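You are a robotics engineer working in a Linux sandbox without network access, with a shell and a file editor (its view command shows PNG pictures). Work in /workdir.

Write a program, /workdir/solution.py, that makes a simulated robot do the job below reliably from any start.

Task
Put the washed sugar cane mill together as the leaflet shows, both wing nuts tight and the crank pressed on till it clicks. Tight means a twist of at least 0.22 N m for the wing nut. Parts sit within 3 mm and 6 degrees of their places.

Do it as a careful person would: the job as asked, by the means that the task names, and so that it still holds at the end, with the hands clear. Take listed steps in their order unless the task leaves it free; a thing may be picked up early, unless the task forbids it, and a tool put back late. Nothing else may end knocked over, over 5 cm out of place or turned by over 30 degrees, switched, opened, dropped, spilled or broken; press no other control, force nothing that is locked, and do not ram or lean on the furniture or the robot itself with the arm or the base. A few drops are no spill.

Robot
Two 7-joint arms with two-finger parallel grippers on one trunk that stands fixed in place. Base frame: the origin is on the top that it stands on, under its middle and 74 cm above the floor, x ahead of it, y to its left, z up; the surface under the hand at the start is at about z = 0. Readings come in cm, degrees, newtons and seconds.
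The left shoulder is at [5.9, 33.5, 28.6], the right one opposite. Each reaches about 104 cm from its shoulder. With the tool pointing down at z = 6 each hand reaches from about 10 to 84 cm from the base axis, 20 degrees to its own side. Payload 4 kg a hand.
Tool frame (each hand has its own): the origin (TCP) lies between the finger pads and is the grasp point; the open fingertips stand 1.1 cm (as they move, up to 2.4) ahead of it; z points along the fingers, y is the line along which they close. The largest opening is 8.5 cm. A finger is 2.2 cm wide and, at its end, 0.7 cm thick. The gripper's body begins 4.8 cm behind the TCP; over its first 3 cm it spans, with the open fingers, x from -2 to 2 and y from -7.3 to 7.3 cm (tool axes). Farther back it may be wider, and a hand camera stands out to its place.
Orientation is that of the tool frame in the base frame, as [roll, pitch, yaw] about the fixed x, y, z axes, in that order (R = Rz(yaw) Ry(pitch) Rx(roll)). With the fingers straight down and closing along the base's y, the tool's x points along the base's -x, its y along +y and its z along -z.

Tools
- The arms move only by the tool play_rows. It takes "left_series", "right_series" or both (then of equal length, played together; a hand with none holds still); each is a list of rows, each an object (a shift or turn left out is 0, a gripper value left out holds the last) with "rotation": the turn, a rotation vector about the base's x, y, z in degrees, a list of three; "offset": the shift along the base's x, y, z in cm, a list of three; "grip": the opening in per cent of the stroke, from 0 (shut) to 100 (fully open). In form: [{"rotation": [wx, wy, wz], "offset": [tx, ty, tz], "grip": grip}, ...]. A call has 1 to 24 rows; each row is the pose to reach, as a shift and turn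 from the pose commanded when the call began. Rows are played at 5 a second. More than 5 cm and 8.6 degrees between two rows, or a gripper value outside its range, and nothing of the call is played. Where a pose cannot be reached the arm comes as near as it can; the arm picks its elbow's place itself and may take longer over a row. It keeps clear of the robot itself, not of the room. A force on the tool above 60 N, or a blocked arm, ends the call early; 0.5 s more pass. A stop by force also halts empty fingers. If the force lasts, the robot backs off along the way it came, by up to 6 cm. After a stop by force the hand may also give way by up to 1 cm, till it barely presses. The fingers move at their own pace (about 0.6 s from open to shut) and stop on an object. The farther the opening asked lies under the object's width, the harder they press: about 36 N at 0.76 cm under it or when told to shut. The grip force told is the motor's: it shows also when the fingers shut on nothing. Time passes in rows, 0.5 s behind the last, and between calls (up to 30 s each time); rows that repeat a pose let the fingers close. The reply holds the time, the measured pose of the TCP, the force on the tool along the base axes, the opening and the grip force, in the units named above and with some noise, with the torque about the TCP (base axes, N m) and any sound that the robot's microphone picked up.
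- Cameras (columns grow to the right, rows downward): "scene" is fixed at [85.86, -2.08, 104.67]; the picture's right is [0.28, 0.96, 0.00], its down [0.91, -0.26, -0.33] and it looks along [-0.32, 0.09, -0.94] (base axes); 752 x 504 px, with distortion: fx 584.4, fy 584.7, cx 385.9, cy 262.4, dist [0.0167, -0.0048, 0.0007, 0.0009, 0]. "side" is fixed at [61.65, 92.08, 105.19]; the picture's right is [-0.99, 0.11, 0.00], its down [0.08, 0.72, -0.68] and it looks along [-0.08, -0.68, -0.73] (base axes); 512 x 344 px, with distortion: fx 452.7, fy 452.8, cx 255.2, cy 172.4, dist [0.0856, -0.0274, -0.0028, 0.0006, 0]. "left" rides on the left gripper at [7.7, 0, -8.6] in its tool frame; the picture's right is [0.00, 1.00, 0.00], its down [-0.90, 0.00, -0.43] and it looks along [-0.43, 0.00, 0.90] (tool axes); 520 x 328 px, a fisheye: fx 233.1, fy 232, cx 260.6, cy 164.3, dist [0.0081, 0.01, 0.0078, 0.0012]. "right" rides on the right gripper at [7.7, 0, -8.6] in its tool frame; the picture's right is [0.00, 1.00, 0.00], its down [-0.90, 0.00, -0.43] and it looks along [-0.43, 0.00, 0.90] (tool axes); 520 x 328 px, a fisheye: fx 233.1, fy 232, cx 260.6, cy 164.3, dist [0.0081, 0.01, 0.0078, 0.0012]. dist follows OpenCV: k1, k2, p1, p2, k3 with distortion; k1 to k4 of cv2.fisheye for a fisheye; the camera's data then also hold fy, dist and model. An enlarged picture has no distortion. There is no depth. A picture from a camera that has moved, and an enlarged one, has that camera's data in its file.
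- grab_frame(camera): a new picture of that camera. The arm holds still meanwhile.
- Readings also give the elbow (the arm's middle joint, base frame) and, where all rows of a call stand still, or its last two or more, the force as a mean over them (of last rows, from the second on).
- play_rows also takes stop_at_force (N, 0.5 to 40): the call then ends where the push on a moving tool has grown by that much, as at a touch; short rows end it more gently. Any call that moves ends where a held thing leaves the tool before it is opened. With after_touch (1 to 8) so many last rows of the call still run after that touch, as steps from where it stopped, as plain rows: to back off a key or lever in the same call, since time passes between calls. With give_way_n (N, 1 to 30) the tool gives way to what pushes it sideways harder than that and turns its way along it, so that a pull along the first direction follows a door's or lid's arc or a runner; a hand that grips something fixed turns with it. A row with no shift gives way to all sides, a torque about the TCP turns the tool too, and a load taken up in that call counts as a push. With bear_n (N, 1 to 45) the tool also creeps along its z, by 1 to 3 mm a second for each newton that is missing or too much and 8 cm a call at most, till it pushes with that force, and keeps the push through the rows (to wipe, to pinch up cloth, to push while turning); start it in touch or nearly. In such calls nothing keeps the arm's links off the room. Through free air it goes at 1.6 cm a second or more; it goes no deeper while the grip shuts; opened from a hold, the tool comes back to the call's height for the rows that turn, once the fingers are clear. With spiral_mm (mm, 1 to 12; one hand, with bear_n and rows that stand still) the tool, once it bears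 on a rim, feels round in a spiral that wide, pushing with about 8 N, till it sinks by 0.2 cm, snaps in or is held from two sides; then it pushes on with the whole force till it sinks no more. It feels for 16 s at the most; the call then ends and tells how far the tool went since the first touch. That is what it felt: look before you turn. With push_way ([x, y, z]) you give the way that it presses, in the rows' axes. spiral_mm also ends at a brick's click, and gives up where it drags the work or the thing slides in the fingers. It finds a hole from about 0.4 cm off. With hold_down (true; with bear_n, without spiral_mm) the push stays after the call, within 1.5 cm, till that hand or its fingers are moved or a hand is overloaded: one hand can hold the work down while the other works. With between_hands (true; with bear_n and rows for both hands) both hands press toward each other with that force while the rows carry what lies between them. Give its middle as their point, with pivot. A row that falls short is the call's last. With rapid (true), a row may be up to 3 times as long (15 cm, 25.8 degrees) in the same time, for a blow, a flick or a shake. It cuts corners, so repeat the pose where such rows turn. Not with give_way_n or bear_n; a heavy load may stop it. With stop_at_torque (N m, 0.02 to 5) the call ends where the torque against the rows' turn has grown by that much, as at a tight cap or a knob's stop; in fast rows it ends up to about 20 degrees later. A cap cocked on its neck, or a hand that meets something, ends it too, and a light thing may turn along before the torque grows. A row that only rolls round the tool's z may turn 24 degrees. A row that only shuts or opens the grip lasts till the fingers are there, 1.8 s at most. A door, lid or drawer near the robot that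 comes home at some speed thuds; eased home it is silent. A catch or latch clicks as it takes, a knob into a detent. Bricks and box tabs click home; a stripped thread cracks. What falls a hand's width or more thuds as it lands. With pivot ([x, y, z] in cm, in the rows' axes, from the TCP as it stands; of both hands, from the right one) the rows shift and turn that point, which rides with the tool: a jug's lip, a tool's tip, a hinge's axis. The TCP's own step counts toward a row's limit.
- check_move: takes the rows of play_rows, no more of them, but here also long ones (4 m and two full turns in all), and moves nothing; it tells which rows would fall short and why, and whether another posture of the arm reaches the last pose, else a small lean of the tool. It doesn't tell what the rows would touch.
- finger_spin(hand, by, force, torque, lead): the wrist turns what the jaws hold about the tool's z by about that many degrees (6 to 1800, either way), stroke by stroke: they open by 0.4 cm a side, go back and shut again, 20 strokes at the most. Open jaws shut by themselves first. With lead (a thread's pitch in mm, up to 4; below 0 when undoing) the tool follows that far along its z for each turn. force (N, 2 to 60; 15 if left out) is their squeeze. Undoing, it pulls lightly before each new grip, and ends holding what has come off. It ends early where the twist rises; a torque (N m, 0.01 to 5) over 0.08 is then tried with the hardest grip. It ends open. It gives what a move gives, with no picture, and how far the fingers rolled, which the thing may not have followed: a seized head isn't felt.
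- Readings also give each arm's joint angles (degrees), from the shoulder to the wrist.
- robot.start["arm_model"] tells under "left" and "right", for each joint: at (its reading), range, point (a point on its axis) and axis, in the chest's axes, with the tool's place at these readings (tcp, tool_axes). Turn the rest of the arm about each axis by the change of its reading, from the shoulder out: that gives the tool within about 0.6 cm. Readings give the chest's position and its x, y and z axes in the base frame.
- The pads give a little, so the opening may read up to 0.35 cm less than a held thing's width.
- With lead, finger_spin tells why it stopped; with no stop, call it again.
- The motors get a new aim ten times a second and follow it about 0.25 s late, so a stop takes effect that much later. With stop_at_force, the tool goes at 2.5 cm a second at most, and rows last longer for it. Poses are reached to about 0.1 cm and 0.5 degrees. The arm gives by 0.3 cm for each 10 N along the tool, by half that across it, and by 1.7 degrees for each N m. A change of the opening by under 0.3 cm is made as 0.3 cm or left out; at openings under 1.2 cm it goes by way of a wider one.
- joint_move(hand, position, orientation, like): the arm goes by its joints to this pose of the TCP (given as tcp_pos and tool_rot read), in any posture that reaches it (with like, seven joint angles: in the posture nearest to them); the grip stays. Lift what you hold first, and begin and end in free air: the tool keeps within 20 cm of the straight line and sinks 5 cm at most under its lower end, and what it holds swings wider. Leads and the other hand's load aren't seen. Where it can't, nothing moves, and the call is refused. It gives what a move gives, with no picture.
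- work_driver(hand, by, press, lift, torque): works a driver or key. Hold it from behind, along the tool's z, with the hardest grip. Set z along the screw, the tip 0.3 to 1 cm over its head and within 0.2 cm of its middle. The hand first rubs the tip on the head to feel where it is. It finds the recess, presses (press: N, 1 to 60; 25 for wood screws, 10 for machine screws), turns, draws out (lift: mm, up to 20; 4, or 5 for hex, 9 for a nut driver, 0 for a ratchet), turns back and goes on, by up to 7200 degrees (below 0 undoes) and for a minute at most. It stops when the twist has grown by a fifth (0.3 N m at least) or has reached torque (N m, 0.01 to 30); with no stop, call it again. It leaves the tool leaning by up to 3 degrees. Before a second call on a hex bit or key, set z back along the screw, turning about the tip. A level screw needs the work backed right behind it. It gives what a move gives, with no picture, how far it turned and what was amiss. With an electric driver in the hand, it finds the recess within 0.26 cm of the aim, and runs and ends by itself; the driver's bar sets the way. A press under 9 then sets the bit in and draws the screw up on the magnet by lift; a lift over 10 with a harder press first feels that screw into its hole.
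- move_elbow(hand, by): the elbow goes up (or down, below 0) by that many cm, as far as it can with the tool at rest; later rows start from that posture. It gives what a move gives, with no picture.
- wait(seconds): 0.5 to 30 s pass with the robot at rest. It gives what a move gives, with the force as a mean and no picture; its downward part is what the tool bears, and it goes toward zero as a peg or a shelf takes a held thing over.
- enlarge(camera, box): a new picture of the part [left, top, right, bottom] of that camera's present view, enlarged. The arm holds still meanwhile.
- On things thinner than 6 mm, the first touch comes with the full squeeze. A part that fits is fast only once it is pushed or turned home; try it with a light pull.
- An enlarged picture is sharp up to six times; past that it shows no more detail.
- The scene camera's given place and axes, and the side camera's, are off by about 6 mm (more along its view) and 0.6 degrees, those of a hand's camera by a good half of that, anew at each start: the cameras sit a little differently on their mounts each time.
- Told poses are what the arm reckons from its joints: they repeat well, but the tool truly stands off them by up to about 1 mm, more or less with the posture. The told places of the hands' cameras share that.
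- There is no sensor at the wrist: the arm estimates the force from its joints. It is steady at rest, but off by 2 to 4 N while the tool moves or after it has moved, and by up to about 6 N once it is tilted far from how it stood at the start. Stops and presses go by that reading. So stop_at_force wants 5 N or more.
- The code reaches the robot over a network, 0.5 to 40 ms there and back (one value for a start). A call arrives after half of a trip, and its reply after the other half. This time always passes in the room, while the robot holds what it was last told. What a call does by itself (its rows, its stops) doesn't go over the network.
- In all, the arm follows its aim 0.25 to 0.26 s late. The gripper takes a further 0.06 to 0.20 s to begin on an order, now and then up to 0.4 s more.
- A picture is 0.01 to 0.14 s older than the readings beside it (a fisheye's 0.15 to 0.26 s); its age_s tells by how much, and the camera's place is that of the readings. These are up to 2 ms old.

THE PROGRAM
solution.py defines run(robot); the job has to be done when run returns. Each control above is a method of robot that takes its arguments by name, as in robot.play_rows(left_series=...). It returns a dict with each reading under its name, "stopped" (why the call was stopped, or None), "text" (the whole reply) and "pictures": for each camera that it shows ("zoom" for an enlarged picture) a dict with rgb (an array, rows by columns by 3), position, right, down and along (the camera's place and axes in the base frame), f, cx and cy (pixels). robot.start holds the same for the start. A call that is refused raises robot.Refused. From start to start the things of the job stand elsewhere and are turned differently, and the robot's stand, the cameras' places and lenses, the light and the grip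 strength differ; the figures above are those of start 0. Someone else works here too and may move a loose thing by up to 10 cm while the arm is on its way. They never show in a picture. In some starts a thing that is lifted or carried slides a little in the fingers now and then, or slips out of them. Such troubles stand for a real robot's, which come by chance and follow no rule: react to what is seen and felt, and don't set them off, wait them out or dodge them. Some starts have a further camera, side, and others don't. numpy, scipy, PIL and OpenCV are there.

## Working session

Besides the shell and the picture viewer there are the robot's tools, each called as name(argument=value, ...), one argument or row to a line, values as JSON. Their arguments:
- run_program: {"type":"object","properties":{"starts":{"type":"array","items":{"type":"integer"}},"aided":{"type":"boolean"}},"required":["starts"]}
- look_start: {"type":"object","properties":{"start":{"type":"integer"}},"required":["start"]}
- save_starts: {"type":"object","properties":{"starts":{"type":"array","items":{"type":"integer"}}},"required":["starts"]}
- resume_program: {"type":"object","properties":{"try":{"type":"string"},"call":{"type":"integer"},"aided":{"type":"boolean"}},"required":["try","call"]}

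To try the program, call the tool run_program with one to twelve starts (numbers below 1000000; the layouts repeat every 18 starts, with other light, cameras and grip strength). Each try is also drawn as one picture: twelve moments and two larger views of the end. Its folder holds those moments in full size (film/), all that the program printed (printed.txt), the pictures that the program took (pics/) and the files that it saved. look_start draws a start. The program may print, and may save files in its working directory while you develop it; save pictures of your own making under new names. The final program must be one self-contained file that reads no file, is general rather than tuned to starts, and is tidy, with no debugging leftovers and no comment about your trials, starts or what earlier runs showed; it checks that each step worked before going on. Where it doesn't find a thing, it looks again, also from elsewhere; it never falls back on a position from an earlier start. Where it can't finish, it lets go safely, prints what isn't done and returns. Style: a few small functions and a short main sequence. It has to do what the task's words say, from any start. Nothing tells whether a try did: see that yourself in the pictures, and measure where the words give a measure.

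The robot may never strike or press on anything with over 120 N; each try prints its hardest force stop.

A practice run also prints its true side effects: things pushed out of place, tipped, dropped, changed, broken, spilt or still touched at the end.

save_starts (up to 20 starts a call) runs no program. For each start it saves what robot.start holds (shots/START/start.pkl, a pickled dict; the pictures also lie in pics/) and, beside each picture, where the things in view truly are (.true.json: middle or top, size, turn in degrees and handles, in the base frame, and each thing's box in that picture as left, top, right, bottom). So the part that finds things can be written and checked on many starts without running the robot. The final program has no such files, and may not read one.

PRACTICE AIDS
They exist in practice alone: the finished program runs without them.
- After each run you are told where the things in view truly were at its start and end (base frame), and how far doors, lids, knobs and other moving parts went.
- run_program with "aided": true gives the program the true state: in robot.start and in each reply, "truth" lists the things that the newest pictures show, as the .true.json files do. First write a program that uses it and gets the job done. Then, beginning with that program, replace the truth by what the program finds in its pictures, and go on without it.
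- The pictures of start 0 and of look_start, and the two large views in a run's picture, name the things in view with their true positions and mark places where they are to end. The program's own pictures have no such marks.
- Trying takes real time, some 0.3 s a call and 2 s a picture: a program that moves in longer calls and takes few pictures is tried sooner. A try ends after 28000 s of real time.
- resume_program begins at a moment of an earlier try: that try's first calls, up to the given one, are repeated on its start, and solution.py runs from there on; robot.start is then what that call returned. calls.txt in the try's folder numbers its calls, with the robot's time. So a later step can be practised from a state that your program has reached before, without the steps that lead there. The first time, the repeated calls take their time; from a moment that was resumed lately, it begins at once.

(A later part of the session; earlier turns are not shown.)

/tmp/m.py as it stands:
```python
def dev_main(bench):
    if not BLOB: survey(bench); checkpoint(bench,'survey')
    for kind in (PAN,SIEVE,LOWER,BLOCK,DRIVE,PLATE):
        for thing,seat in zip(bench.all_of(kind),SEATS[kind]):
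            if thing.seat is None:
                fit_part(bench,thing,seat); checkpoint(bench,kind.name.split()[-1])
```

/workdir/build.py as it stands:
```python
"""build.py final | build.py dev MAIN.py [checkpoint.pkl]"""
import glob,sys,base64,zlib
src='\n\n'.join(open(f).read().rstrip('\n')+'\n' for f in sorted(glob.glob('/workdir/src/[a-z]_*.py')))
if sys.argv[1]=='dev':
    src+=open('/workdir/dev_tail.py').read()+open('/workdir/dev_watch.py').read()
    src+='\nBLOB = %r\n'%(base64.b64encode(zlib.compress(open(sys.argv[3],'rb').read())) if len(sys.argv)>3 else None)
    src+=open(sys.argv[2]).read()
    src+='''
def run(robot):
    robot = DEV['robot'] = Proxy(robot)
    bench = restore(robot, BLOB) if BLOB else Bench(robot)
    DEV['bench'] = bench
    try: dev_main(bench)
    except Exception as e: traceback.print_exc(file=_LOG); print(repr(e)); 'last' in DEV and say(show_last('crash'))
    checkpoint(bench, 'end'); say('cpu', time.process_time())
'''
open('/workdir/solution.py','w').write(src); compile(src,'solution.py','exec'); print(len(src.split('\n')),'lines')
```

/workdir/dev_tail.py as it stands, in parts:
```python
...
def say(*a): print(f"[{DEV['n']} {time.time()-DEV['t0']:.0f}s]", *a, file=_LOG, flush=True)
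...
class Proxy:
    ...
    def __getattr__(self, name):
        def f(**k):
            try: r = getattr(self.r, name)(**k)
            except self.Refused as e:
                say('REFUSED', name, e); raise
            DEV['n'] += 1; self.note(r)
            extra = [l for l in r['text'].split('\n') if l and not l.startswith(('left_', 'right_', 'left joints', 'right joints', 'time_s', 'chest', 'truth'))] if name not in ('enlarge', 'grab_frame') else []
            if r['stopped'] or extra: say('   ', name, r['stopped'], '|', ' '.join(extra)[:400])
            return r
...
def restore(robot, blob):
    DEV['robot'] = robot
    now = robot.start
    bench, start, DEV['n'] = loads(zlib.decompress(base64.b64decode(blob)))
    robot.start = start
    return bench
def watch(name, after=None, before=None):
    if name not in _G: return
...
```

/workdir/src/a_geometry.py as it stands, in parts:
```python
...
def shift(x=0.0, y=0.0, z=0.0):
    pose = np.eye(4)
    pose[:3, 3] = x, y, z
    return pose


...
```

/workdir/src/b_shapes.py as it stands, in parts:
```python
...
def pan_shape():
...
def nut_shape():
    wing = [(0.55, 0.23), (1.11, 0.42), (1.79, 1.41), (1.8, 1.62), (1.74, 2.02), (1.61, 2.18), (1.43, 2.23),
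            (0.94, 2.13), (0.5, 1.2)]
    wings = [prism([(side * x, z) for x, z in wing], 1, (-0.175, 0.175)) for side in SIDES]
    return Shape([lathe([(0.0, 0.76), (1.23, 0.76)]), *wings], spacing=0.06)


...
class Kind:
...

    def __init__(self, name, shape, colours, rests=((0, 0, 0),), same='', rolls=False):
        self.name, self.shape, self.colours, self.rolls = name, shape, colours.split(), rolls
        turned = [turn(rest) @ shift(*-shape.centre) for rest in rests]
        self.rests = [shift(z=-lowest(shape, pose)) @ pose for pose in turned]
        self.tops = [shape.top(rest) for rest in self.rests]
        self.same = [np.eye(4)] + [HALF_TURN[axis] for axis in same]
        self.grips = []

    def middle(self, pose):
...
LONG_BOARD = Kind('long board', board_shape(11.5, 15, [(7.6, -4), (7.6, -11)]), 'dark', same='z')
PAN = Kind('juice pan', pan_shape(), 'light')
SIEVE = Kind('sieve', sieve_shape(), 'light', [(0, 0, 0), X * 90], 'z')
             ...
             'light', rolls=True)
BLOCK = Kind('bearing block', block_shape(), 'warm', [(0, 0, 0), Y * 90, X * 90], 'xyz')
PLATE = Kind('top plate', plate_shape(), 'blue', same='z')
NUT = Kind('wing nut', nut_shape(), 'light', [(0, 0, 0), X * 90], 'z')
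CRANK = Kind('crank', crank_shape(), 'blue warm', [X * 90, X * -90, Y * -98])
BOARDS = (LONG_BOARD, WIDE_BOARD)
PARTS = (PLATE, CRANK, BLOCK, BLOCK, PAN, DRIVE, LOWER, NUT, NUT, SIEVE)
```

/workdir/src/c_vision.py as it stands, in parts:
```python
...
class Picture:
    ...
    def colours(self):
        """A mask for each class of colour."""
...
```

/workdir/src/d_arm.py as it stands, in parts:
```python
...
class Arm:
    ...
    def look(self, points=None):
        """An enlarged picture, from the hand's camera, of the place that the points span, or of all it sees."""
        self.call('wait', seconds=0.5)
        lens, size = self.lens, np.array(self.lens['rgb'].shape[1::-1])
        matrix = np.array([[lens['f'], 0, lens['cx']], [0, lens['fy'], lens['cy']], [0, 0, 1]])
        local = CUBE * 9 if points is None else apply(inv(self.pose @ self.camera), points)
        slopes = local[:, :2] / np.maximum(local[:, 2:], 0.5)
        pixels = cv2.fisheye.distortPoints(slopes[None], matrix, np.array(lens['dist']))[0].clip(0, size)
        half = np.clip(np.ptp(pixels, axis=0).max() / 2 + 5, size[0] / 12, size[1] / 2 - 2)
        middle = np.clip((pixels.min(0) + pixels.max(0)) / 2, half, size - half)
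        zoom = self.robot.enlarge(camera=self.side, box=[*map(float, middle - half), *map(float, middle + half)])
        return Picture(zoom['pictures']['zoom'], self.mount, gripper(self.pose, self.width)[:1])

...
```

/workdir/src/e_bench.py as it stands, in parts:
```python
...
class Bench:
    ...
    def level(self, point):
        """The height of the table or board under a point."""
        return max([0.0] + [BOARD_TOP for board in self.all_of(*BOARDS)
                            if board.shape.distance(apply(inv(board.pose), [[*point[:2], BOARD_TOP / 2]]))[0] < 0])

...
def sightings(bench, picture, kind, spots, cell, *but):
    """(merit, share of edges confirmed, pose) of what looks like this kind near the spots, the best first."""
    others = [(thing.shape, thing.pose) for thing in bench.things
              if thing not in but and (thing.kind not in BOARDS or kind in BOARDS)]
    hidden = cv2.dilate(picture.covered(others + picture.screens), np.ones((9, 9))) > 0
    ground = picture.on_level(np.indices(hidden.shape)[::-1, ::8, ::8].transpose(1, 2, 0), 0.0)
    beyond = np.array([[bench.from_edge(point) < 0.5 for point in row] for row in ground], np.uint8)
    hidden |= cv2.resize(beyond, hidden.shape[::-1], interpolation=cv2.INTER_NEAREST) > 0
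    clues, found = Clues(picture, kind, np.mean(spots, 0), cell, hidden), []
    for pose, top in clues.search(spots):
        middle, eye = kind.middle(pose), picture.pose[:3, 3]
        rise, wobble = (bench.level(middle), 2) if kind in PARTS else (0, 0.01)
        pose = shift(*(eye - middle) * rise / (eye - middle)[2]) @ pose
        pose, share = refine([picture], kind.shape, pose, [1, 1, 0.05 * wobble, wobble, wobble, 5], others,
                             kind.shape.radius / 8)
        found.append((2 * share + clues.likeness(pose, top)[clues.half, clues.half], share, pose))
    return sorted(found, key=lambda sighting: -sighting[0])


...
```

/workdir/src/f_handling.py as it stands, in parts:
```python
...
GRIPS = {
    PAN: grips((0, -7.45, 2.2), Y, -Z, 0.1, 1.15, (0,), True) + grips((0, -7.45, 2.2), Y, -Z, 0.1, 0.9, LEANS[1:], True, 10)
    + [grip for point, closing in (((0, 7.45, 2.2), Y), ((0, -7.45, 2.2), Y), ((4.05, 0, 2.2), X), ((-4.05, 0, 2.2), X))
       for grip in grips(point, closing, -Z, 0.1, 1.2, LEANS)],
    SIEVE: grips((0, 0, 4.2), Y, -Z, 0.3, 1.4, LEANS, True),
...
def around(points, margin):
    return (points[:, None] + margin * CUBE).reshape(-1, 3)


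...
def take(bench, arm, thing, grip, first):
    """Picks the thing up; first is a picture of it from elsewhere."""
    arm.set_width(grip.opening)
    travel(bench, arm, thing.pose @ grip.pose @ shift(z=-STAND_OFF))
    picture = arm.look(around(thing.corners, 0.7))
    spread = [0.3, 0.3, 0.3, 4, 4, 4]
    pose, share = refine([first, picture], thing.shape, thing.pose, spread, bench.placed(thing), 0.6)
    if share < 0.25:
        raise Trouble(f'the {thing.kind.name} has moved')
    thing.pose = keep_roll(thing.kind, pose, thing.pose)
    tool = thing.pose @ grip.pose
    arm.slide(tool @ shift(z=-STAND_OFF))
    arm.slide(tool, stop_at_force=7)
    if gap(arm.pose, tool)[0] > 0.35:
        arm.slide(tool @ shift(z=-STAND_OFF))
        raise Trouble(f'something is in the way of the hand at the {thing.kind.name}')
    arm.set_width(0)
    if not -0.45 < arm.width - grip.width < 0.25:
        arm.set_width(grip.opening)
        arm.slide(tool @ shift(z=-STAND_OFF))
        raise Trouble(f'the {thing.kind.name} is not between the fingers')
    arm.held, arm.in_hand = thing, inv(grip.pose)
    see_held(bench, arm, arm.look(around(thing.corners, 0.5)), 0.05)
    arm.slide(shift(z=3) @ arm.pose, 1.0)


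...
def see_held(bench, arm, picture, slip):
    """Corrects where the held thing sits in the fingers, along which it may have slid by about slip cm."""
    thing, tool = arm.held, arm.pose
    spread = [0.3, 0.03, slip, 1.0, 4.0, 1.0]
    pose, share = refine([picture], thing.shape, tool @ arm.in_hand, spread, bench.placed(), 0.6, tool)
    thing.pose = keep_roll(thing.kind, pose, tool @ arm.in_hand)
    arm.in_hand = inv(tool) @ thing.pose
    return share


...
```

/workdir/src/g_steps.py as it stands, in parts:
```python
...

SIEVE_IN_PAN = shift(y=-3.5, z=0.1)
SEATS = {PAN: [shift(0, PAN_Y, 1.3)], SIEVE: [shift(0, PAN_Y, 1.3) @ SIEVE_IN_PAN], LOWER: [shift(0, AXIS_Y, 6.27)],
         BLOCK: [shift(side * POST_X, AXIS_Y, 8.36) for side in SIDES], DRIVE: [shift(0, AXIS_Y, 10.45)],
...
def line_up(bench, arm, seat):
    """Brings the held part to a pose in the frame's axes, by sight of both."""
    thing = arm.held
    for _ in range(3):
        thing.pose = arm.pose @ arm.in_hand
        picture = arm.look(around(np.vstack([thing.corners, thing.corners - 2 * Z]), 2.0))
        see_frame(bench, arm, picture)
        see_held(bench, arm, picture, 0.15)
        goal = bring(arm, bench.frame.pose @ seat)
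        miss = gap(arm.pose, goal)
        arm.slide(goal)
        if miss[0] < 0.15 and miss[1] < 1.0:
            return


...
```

View /tmp/a.png

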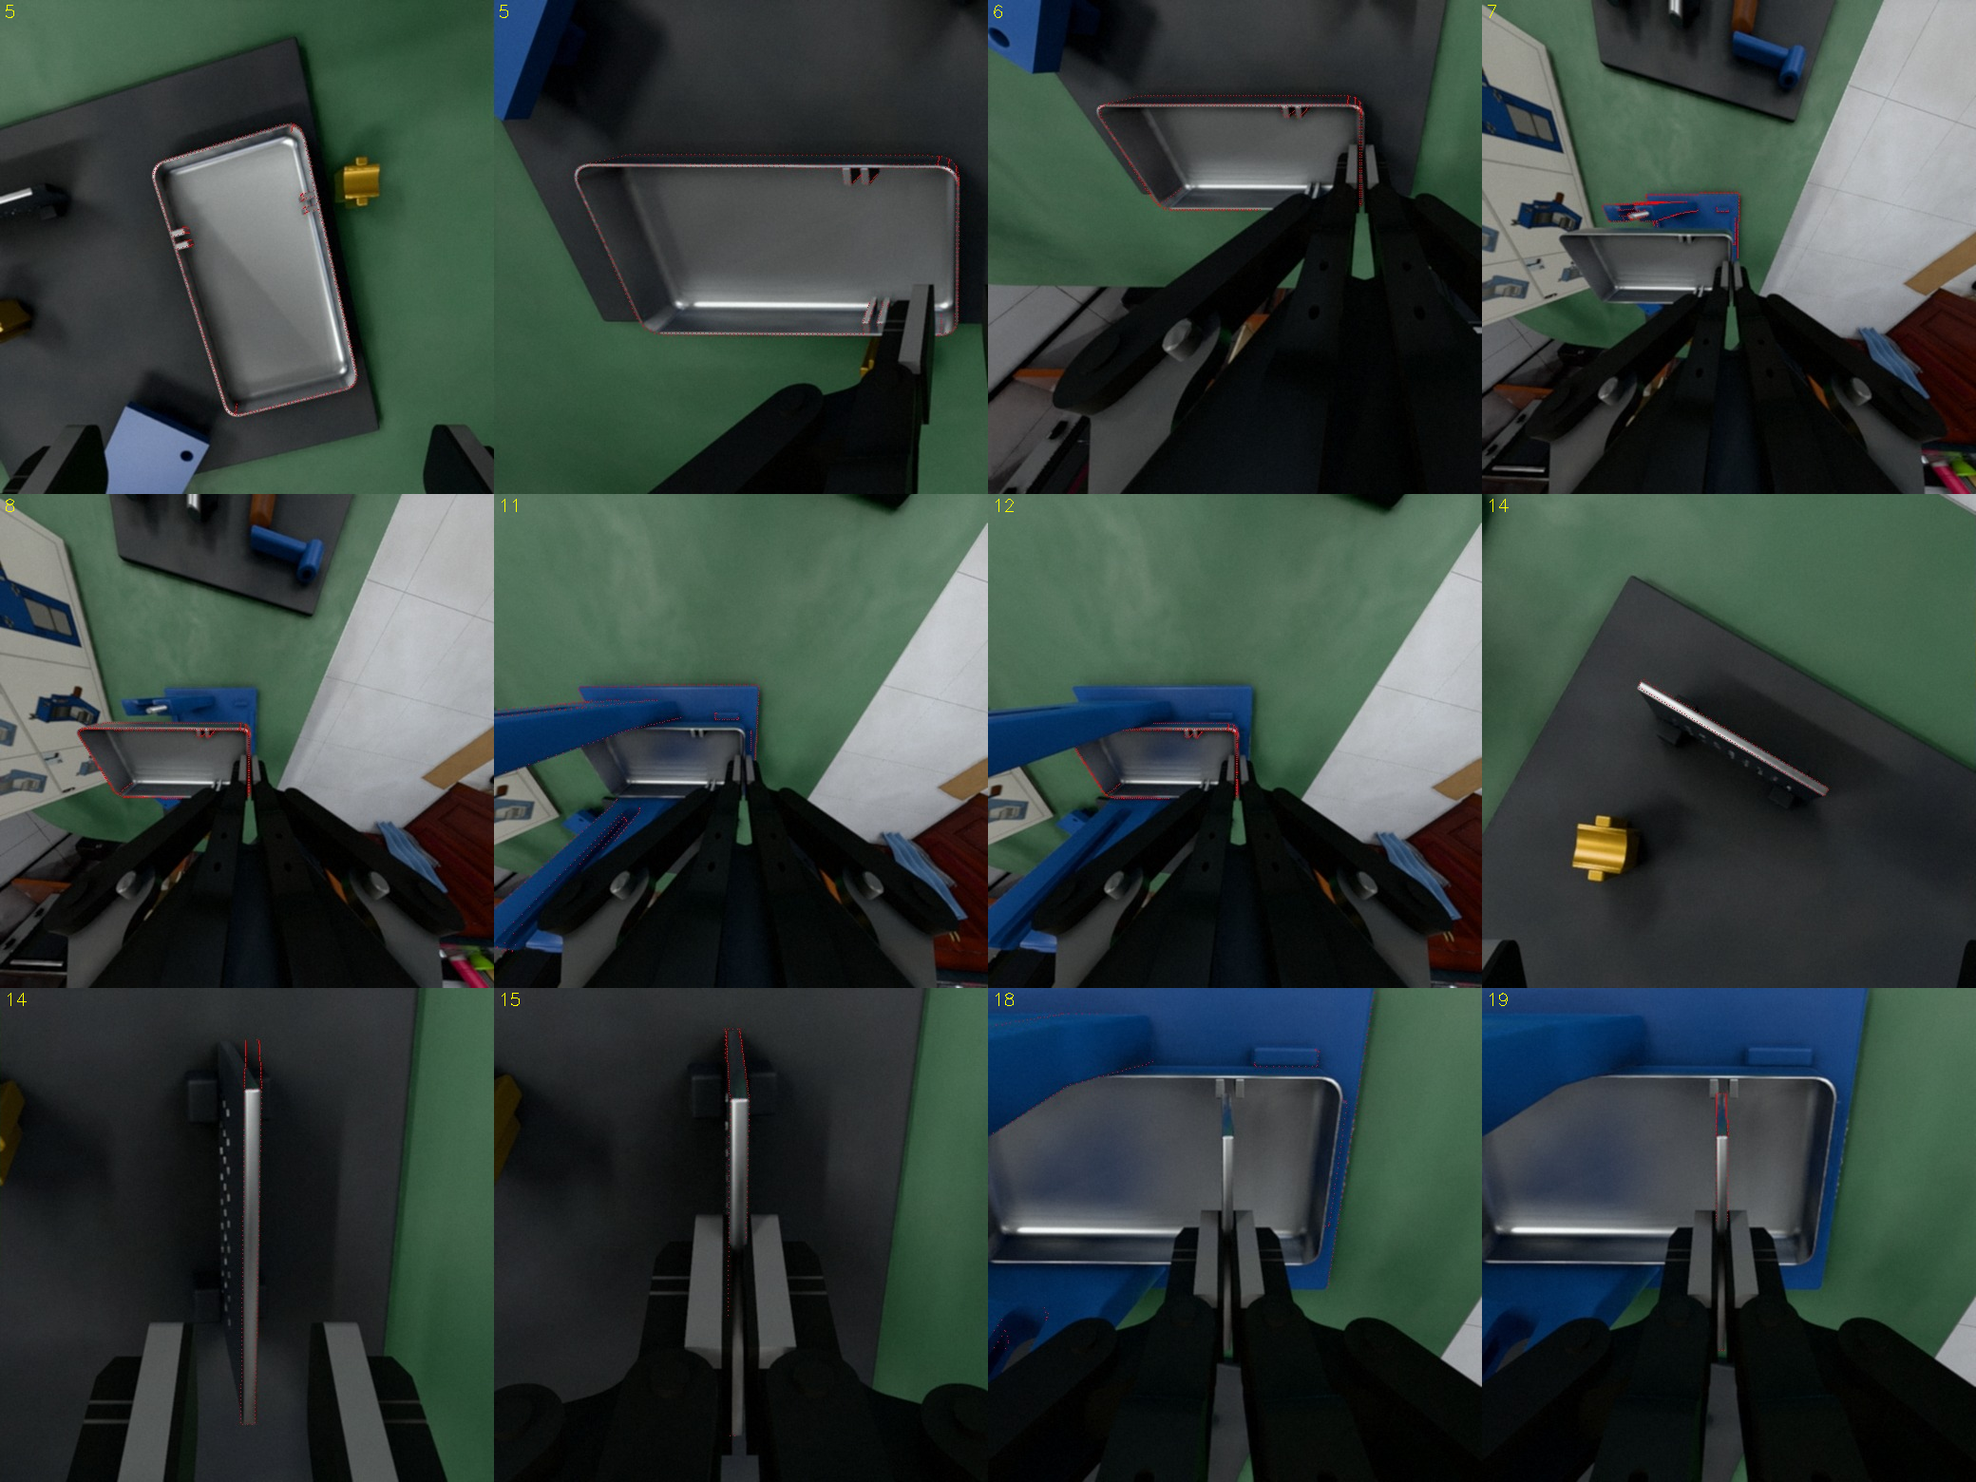

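```bash
cd /workdir && python3 - <<'E'
p='src/b_shapes.py'; s=open(p).read()
s=s.replace("""same='', rolls=False):
        self.name, self.shape, self.colours, self.rolls = name, shape, colours.split(), rolls""","""same='', wobble=0.01, rolls=False):
        self.name, self.shape, self.colours, self.wobble, self.rolls = name, shape, colours.split(), wobble, rolls""")
s=s.replace("        self.grips = []\n","")
s=s.replace("pan_shape(), 'light')","pan_shape(), 'light', wobble=2)").replace("X * 90], 'xyz')","X * 90], 'xyz', 0.5)").replace("'blue', same='z')","'blue', same='z', wobble=2)")
s=s.replace("nut_shape(), 'light', [(0, 0, 0), X * 90], 'z')","nut_shape(), 'light', [(0, 0, 0), X * 90], 'z', 4)").replace("Y * -98])","Y * -98], wobble=1)")
open(p,'w').write(s)
p='src/e_bench.py'; s=open(p).read()
s=s.replace("""        rise, wobble = (bench.level(middle), 2) if kind in PARTS else (0, 0.01)
""","""        rise = bench.level(middle) * (kind in PARTS)
""")
s=s.replace("""[1, 1, 0.05 * wobble, wobble, wobble, 5], others,
                             kind.shape.radius / 8)""","""[1, 1, 0.05 * kind.wobble, kind.wobble, kind.wobble, 5],
                             others, kind.shape.radius / 8)""")
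open(p,'w').write(s)
p='src/d_arm.py'; s=open(p).read()
s=s.replace("slopes = local[:, :2] / np.maximum(local[:, 2:], 0.5)","slopes = np.clip(local[:, :2] / np.maximum(local[:, 2:], 0.5), (-1.2, -0.8), (1.2, 0.8))")
open(p,'w').write(s)
p='src/f_handling.py'; s=open(p).read()
s=s.replace("spread = [0.3, 0.3, 0.3, 4, 4, 4]","spread = [0.3, 0.3, 0.2, thing.kind.wobble, thing.kind.wobble, 4]")
s=s.replace("Y, -Z, 0.1, 1.15","Y, -Z, 0.3, 1.15").replace("Y, -Z, 0.1, 0.9","Y, -Z, 0.3, 0.9").replace("-Z, 0.1, 1.2","-Z, 0.3, 1.2")
s=s.replace("spread = [0.3, 0.03, slip, 1.0, 4.0, 1.0]","spread = [0.3, 0.02, slip, 0.2, 3.0, 0.2]")
open(p,'w').write(s)
p='src/g_steps.py'; s=open(p).read()
s=s.replace("shift(y=-3.5, z=0.1)","shift(y=-3.5, z=0.4)").replace("PAN_Y, 1.3)","PAN_Y, 1.4)")
s=s.replace("around(np.vstack([thing.corners, thing.corners - 2 * Z]), 2.0)","around(np.vstack([thing.corners, thing.corners - 2 * Z]), 0.5 + 3 / thing.shape.radius)")
open(p,'w').write(s)
p='dev_tail.py'; s=open(p).read()
s=s.replace("""say('   ', name, r['stopped'], '|', ' '.join(extra)[:400])""","""say('   ', name, ' '.join(extra).replace('the force on the tool changed by as much as was asked; the commanded pose now lies on the row\\'s line, as far along as the tool got', 'FORCE')[:600])""")
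s=s.replace("    robot.start = start\n","    robot.start = start\n    bench.left.readings.update({k: v for k, v in now.items() if k.startswith(('left_', 'right_'))})\n")
open(p,'w').write(s)
E
python3 build.py dev /tmp/m.py runs/014_start4/ck_0086_pan.pkl
```

```text
1393 lines
```

resume_program(
  try="014_start4",
  call=86,
  aided=true,
)

```text
start 4: the program ran to its end; ended at 252 s after 90 calls; force stops 0; side effects: mill block1 is still touched; picture: runs/015_start4/film.png
truly, at the start (base frame, cm): blue mill frame middle [52.2, -6.7, 7.6], turned 102.0 degrees; juice pan middle [50.5, -40.3, 1.9], turned 90.0 degrees; sieve plate middle [58.0, -27.0, 2.9], turned 90.0 degrees; grooved lower roller middle [47.5, 25.5, 2.8], turned 179.0 degrees; fluted drive roller middle [40.0, 26.9, 2.8], turned -180.0 degrees; brass bearing block middle [54.3, -46.8, 1.6], turned 79.0 degrees; brass bearing block middle [52.3, -24.7, 2.4], turned 112.0 degrees; blue top plate middle [38.8, -28.2, 1.6], turned 137.0 degrees; wing nut middle [55.3, 31.5, 1.6], turned -87.0 degrees; wing nut middle [56.9, 41.3, 0.8], turned 154.0 degrees; mill crank middle [59.1, 22.3, 2.1], turned 180.0 degrees; long dark parts board middle [51.0, 26.5, 0.8], turned 90.0 degrees; wide dark parts board middle [50.5, -32.5, 0.9], turned 90.0 degrees; cane mill leaflet middle [19.2, -6.0, 13.3], turned 91.0 degrees
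truly, at the end (base frame, cm): blue mill frame middle [52.2, -6.7, 7.6], turned 102.0 degrees; juice pan middle [52.5, -6.5, 2.5], turned 102.0 degrees; sieve plate middle [55.9, -5.7, 3.9], turned 102.0 degrees; grooved lower roller middle [48.6, -7.6, 6.4], turned 13.0 degrees; fluted drive roller middle [40.0, 26.9, 2.8], turned -178.0 degrees; brass bearing block middle [54.3, -46.8, 1.6], turned 79.0 degrees; brass bearing block middle [49.9, -12.5, 14.5], turned 103.0 degrees; blue top plate middle [38.8, -28.2, 1.6], turned 137.0 degrees; wing nut middle [55.4, 31.2, 1.5], turned -87.0 degrees; wing nut middle [56.9, 41.3, 0.8], turned 154.0 degrees; mill crank middle [59.1, 22.3, 2.1], turned 180.0 degrees; wide dark parts board middle [50.5, -32.5, 0.9], turned 90.0 degrees; cane mill leaflet middle [19.2, -6.0, 13.3], turned 91.0 degrees; long dark parts board middle [51.0, 26.5, 0.8], turned 90.0 degrees
Trouble('the bearing block does not go in')
```

```bash
cd /workdir && cat > lg.sh <<'E'
#!/bin/bash
grep -v "final \[\|^ *[~^]*$" runs/$1*/log.txt | sed 's/, /,/g' | cut -c1-${2:-220}
E
chmod +x lg.sh; ./lg.sh 015
```

```text
[91 66s] sightings sieve [] 
[93 68s] sightings sieve [(2.27,0.82),(1.49,0.5),(1.34,0.39),(1.25,0.5),(1.19,0.46),(1.15,0.4)] err [0.08,-0.15,-0.0] yaw 90.6/90.0 tilt 0.0/0 (call 93)
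[98 71s] sightings sieve [(2.59,0.83),(1.54,0.71),(1.22,0.36),(0.97,0.31),(0.64,0.21),(0.58,0.22)] err [0.02,-0.13,-0.0] yaw -89.8/90.0 tilt 0.0/0 (call 98)
[98 71s] plan sieve right grip [0.0,0.0,5.23,180.0,0.0,0.0] final True pick [6.0,45.0,89.0,-0.0,47.0,-84.0] put [28.0,48.0,78.0,0.0,54.0,-74.0] [55.99,-5.97,1.83]
[103 75s]   refine take ['sieve'] moved [0.04,-0.02,-0.25,-0.0,-0.0,-0.1] shares [0.91,0.79] fig 2
[108 79s]   refine see_held ['sieve'] moved [-0.01,0.04,-0.01,0.1,1.6,0.2] shares [0.49] fig 3
[109 80s] taken sieve width 0.28 force 30.8 [-0.7,2.0,-2.6] in hand [-0.1,0.04,-0.01,0.1,1.6,0.2]
[113 85s]   refine see_frame ['frame'] moved [-0.02,-0.06,0.01,-0.0,-0.0,-0.2] shares [0.7] fig 4
[113 85s]   refine see_held ['sieve'] moved [-0.12,-0.02,0.03,0.0,-1.9,-0.1] shares [0.62] fig 5
[116 87s]   refine see_frame ['frame'] moved [0.03,0.01,0.0,-0.0,-0.0,-0.0] shares [0.68] fig 6
[116 87s]   refine see_held ['sieve'] moved [-0.07,0.02,-0.02,-0.0,-0.9,0.1] shares [0.6] fig 7
[118 89s] let go at [-0.0,-3.74,1.74,-0.0,-0.3,-0.3] force [-2.4,3.6,-0.6]
[120 91s] CHECKPOINT sieve
[127 96s] sightings lower roller [(1.77,0.46),(1.07,0.25),(0.97,0.23),(0.92,0.21),(0.7,0.21),(0.6,0.2)] err [0.18,0.01,-0.04] yaw 89.1/179.0 tilt 0.0/90 (call 127)
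[127 96s] plan lower roller left grip [0.0,0.0,1.38,0.0,180.0,0.0] final True pick [-9.0,44.0,97.0,-2.0,51.0,84.0] put [-49.0,47.0,81.0,15.0,47.0,19.0] [48.66,-7.67,6.27]
[132 101s]   refine take ['lower roller'] moved [-0.2,0.04,-0.11,0.0,0.0,1.0] shares [0.42,0.64] fig 9
[137 105s]   refine see_held ['lower roller'] moved [0.07,0.0,-0.01,0.0,-0.3,-0.0] shares [0.63] fig 10
[138 106s] taken lower roller width 4.03 force 36.3 [0.1,-0.4,-4.9] in hand [0.08,0.0,-0.01,-0.0,-0.3,-0.0]
[142 112s]   refine see_frame ['frame'] moved [-0.14,0.09,0.05,-0.0,0.0,-0.0] shares [0.82] fig 11
[142 112s]   refine see_held ['lower roller'] moved [-0.01,-0.0,-0.16,-0.0,1.5,-0.0] shares [0.71] fig 12
[145 114s]   refine see_frame ['frame'] moved [-0.01,0.03,0.05,-0.1,0.0,-0.0] shares [0.84] fig 13
[145 114s]   refine see_held ['lower roller'] moved [-0.01,-0.0,-0.08,0.0,0.9,-0.0] shares [0.74] fig 14
[147 118s]     play_rows stopped in row 17 (left hand): FORCE
[147 118s] let go at [-0.04,3.75,6.55,-12.2,0.1,0.3] force [-2.2,-0.7,-3.9]
[149 120s] CHECKPOINT roller
[156 128s] sightings bearing block [(2.41,0.67),(1.2,0.18),(1.12,0.19),(1.1,0.23),(1.06,0.21),(1.05,0.21)] err [0.03,-0.12,-0.0] yaw 111.9/112.0 tilt 0.1/0 (call 156)
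[156 128s] plan bearing block right grip [0.0,0.0,2.79,127.3,-127.3,0.0] final True pick [10.0,40.0,101.0,-0.0,39.0,-12.0] put [25.0,32.0,92.0,-0.0,56.0,13.0] [49.64,-12.63,12.87]
[161 131s]   refine take ['bearing block'] moved [0.0,-0.01,0.04,-0.2,-0.1,-0.2] shares [0.61,0.49] fig 16
[166 135s]   refine see_held ['bearing block'] moved [0.03,0.01,0.01,0.1,0.5,-0.1] shares [0.51] fig 17
[167 136s] taken bearing block width 1.78 force 35.9 [-0.5,2.1,-3.0] in hand [0.01,0.02,0.01,0.1,0.5,-0.1]
[171 142s]   refine see_frame ['frame'] moved [0.07,-0.07,0.01,-0.1,-0.0,0.2] shares [0.83] fig 18
[171 142s]   refine see_held ['bearing block'] moved [-0.11,0.01,0.15,-0.0,-0.6,0.0] shares [0.63] fig 19
[174 144s]   refine see_frame ['frame'] moved [-0.01,0.04,0.01,-0.1,-0.0,0.1] shares [0.81] fig 20
[174 144s]   refine see_held ['bearing block'] moved [-0.06,0.01,0.06,0.1,-0.1,0.0] shares [0.68] fig 21
[176 145s]     play_rows stopped in row 4 (right hand): FORCE
Traceback (most recent call last):
  File "solution.py",line 1390,in run
    try: dev_main(bench)
  File "solution.py",line 1384,in dev_main
    fit_part(bench,thing,seat); checkpoint(bench,kind.name.split()[-1])
  File "solution.py",line 1252,in fit_part
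    return lower_in(bench,arm,seat @ inv(goal) @ end,grip)
  File "solution.py",line 1239,in lower_in
    raise Trouble(f'the {thing.kind.name} does not go in')
<run_path>.Trouble: the bearing block does not go in
[176 145s] [0.68]
[176 145s] CHECKPOINT end
[176 145s] cpu 6.909894526
```

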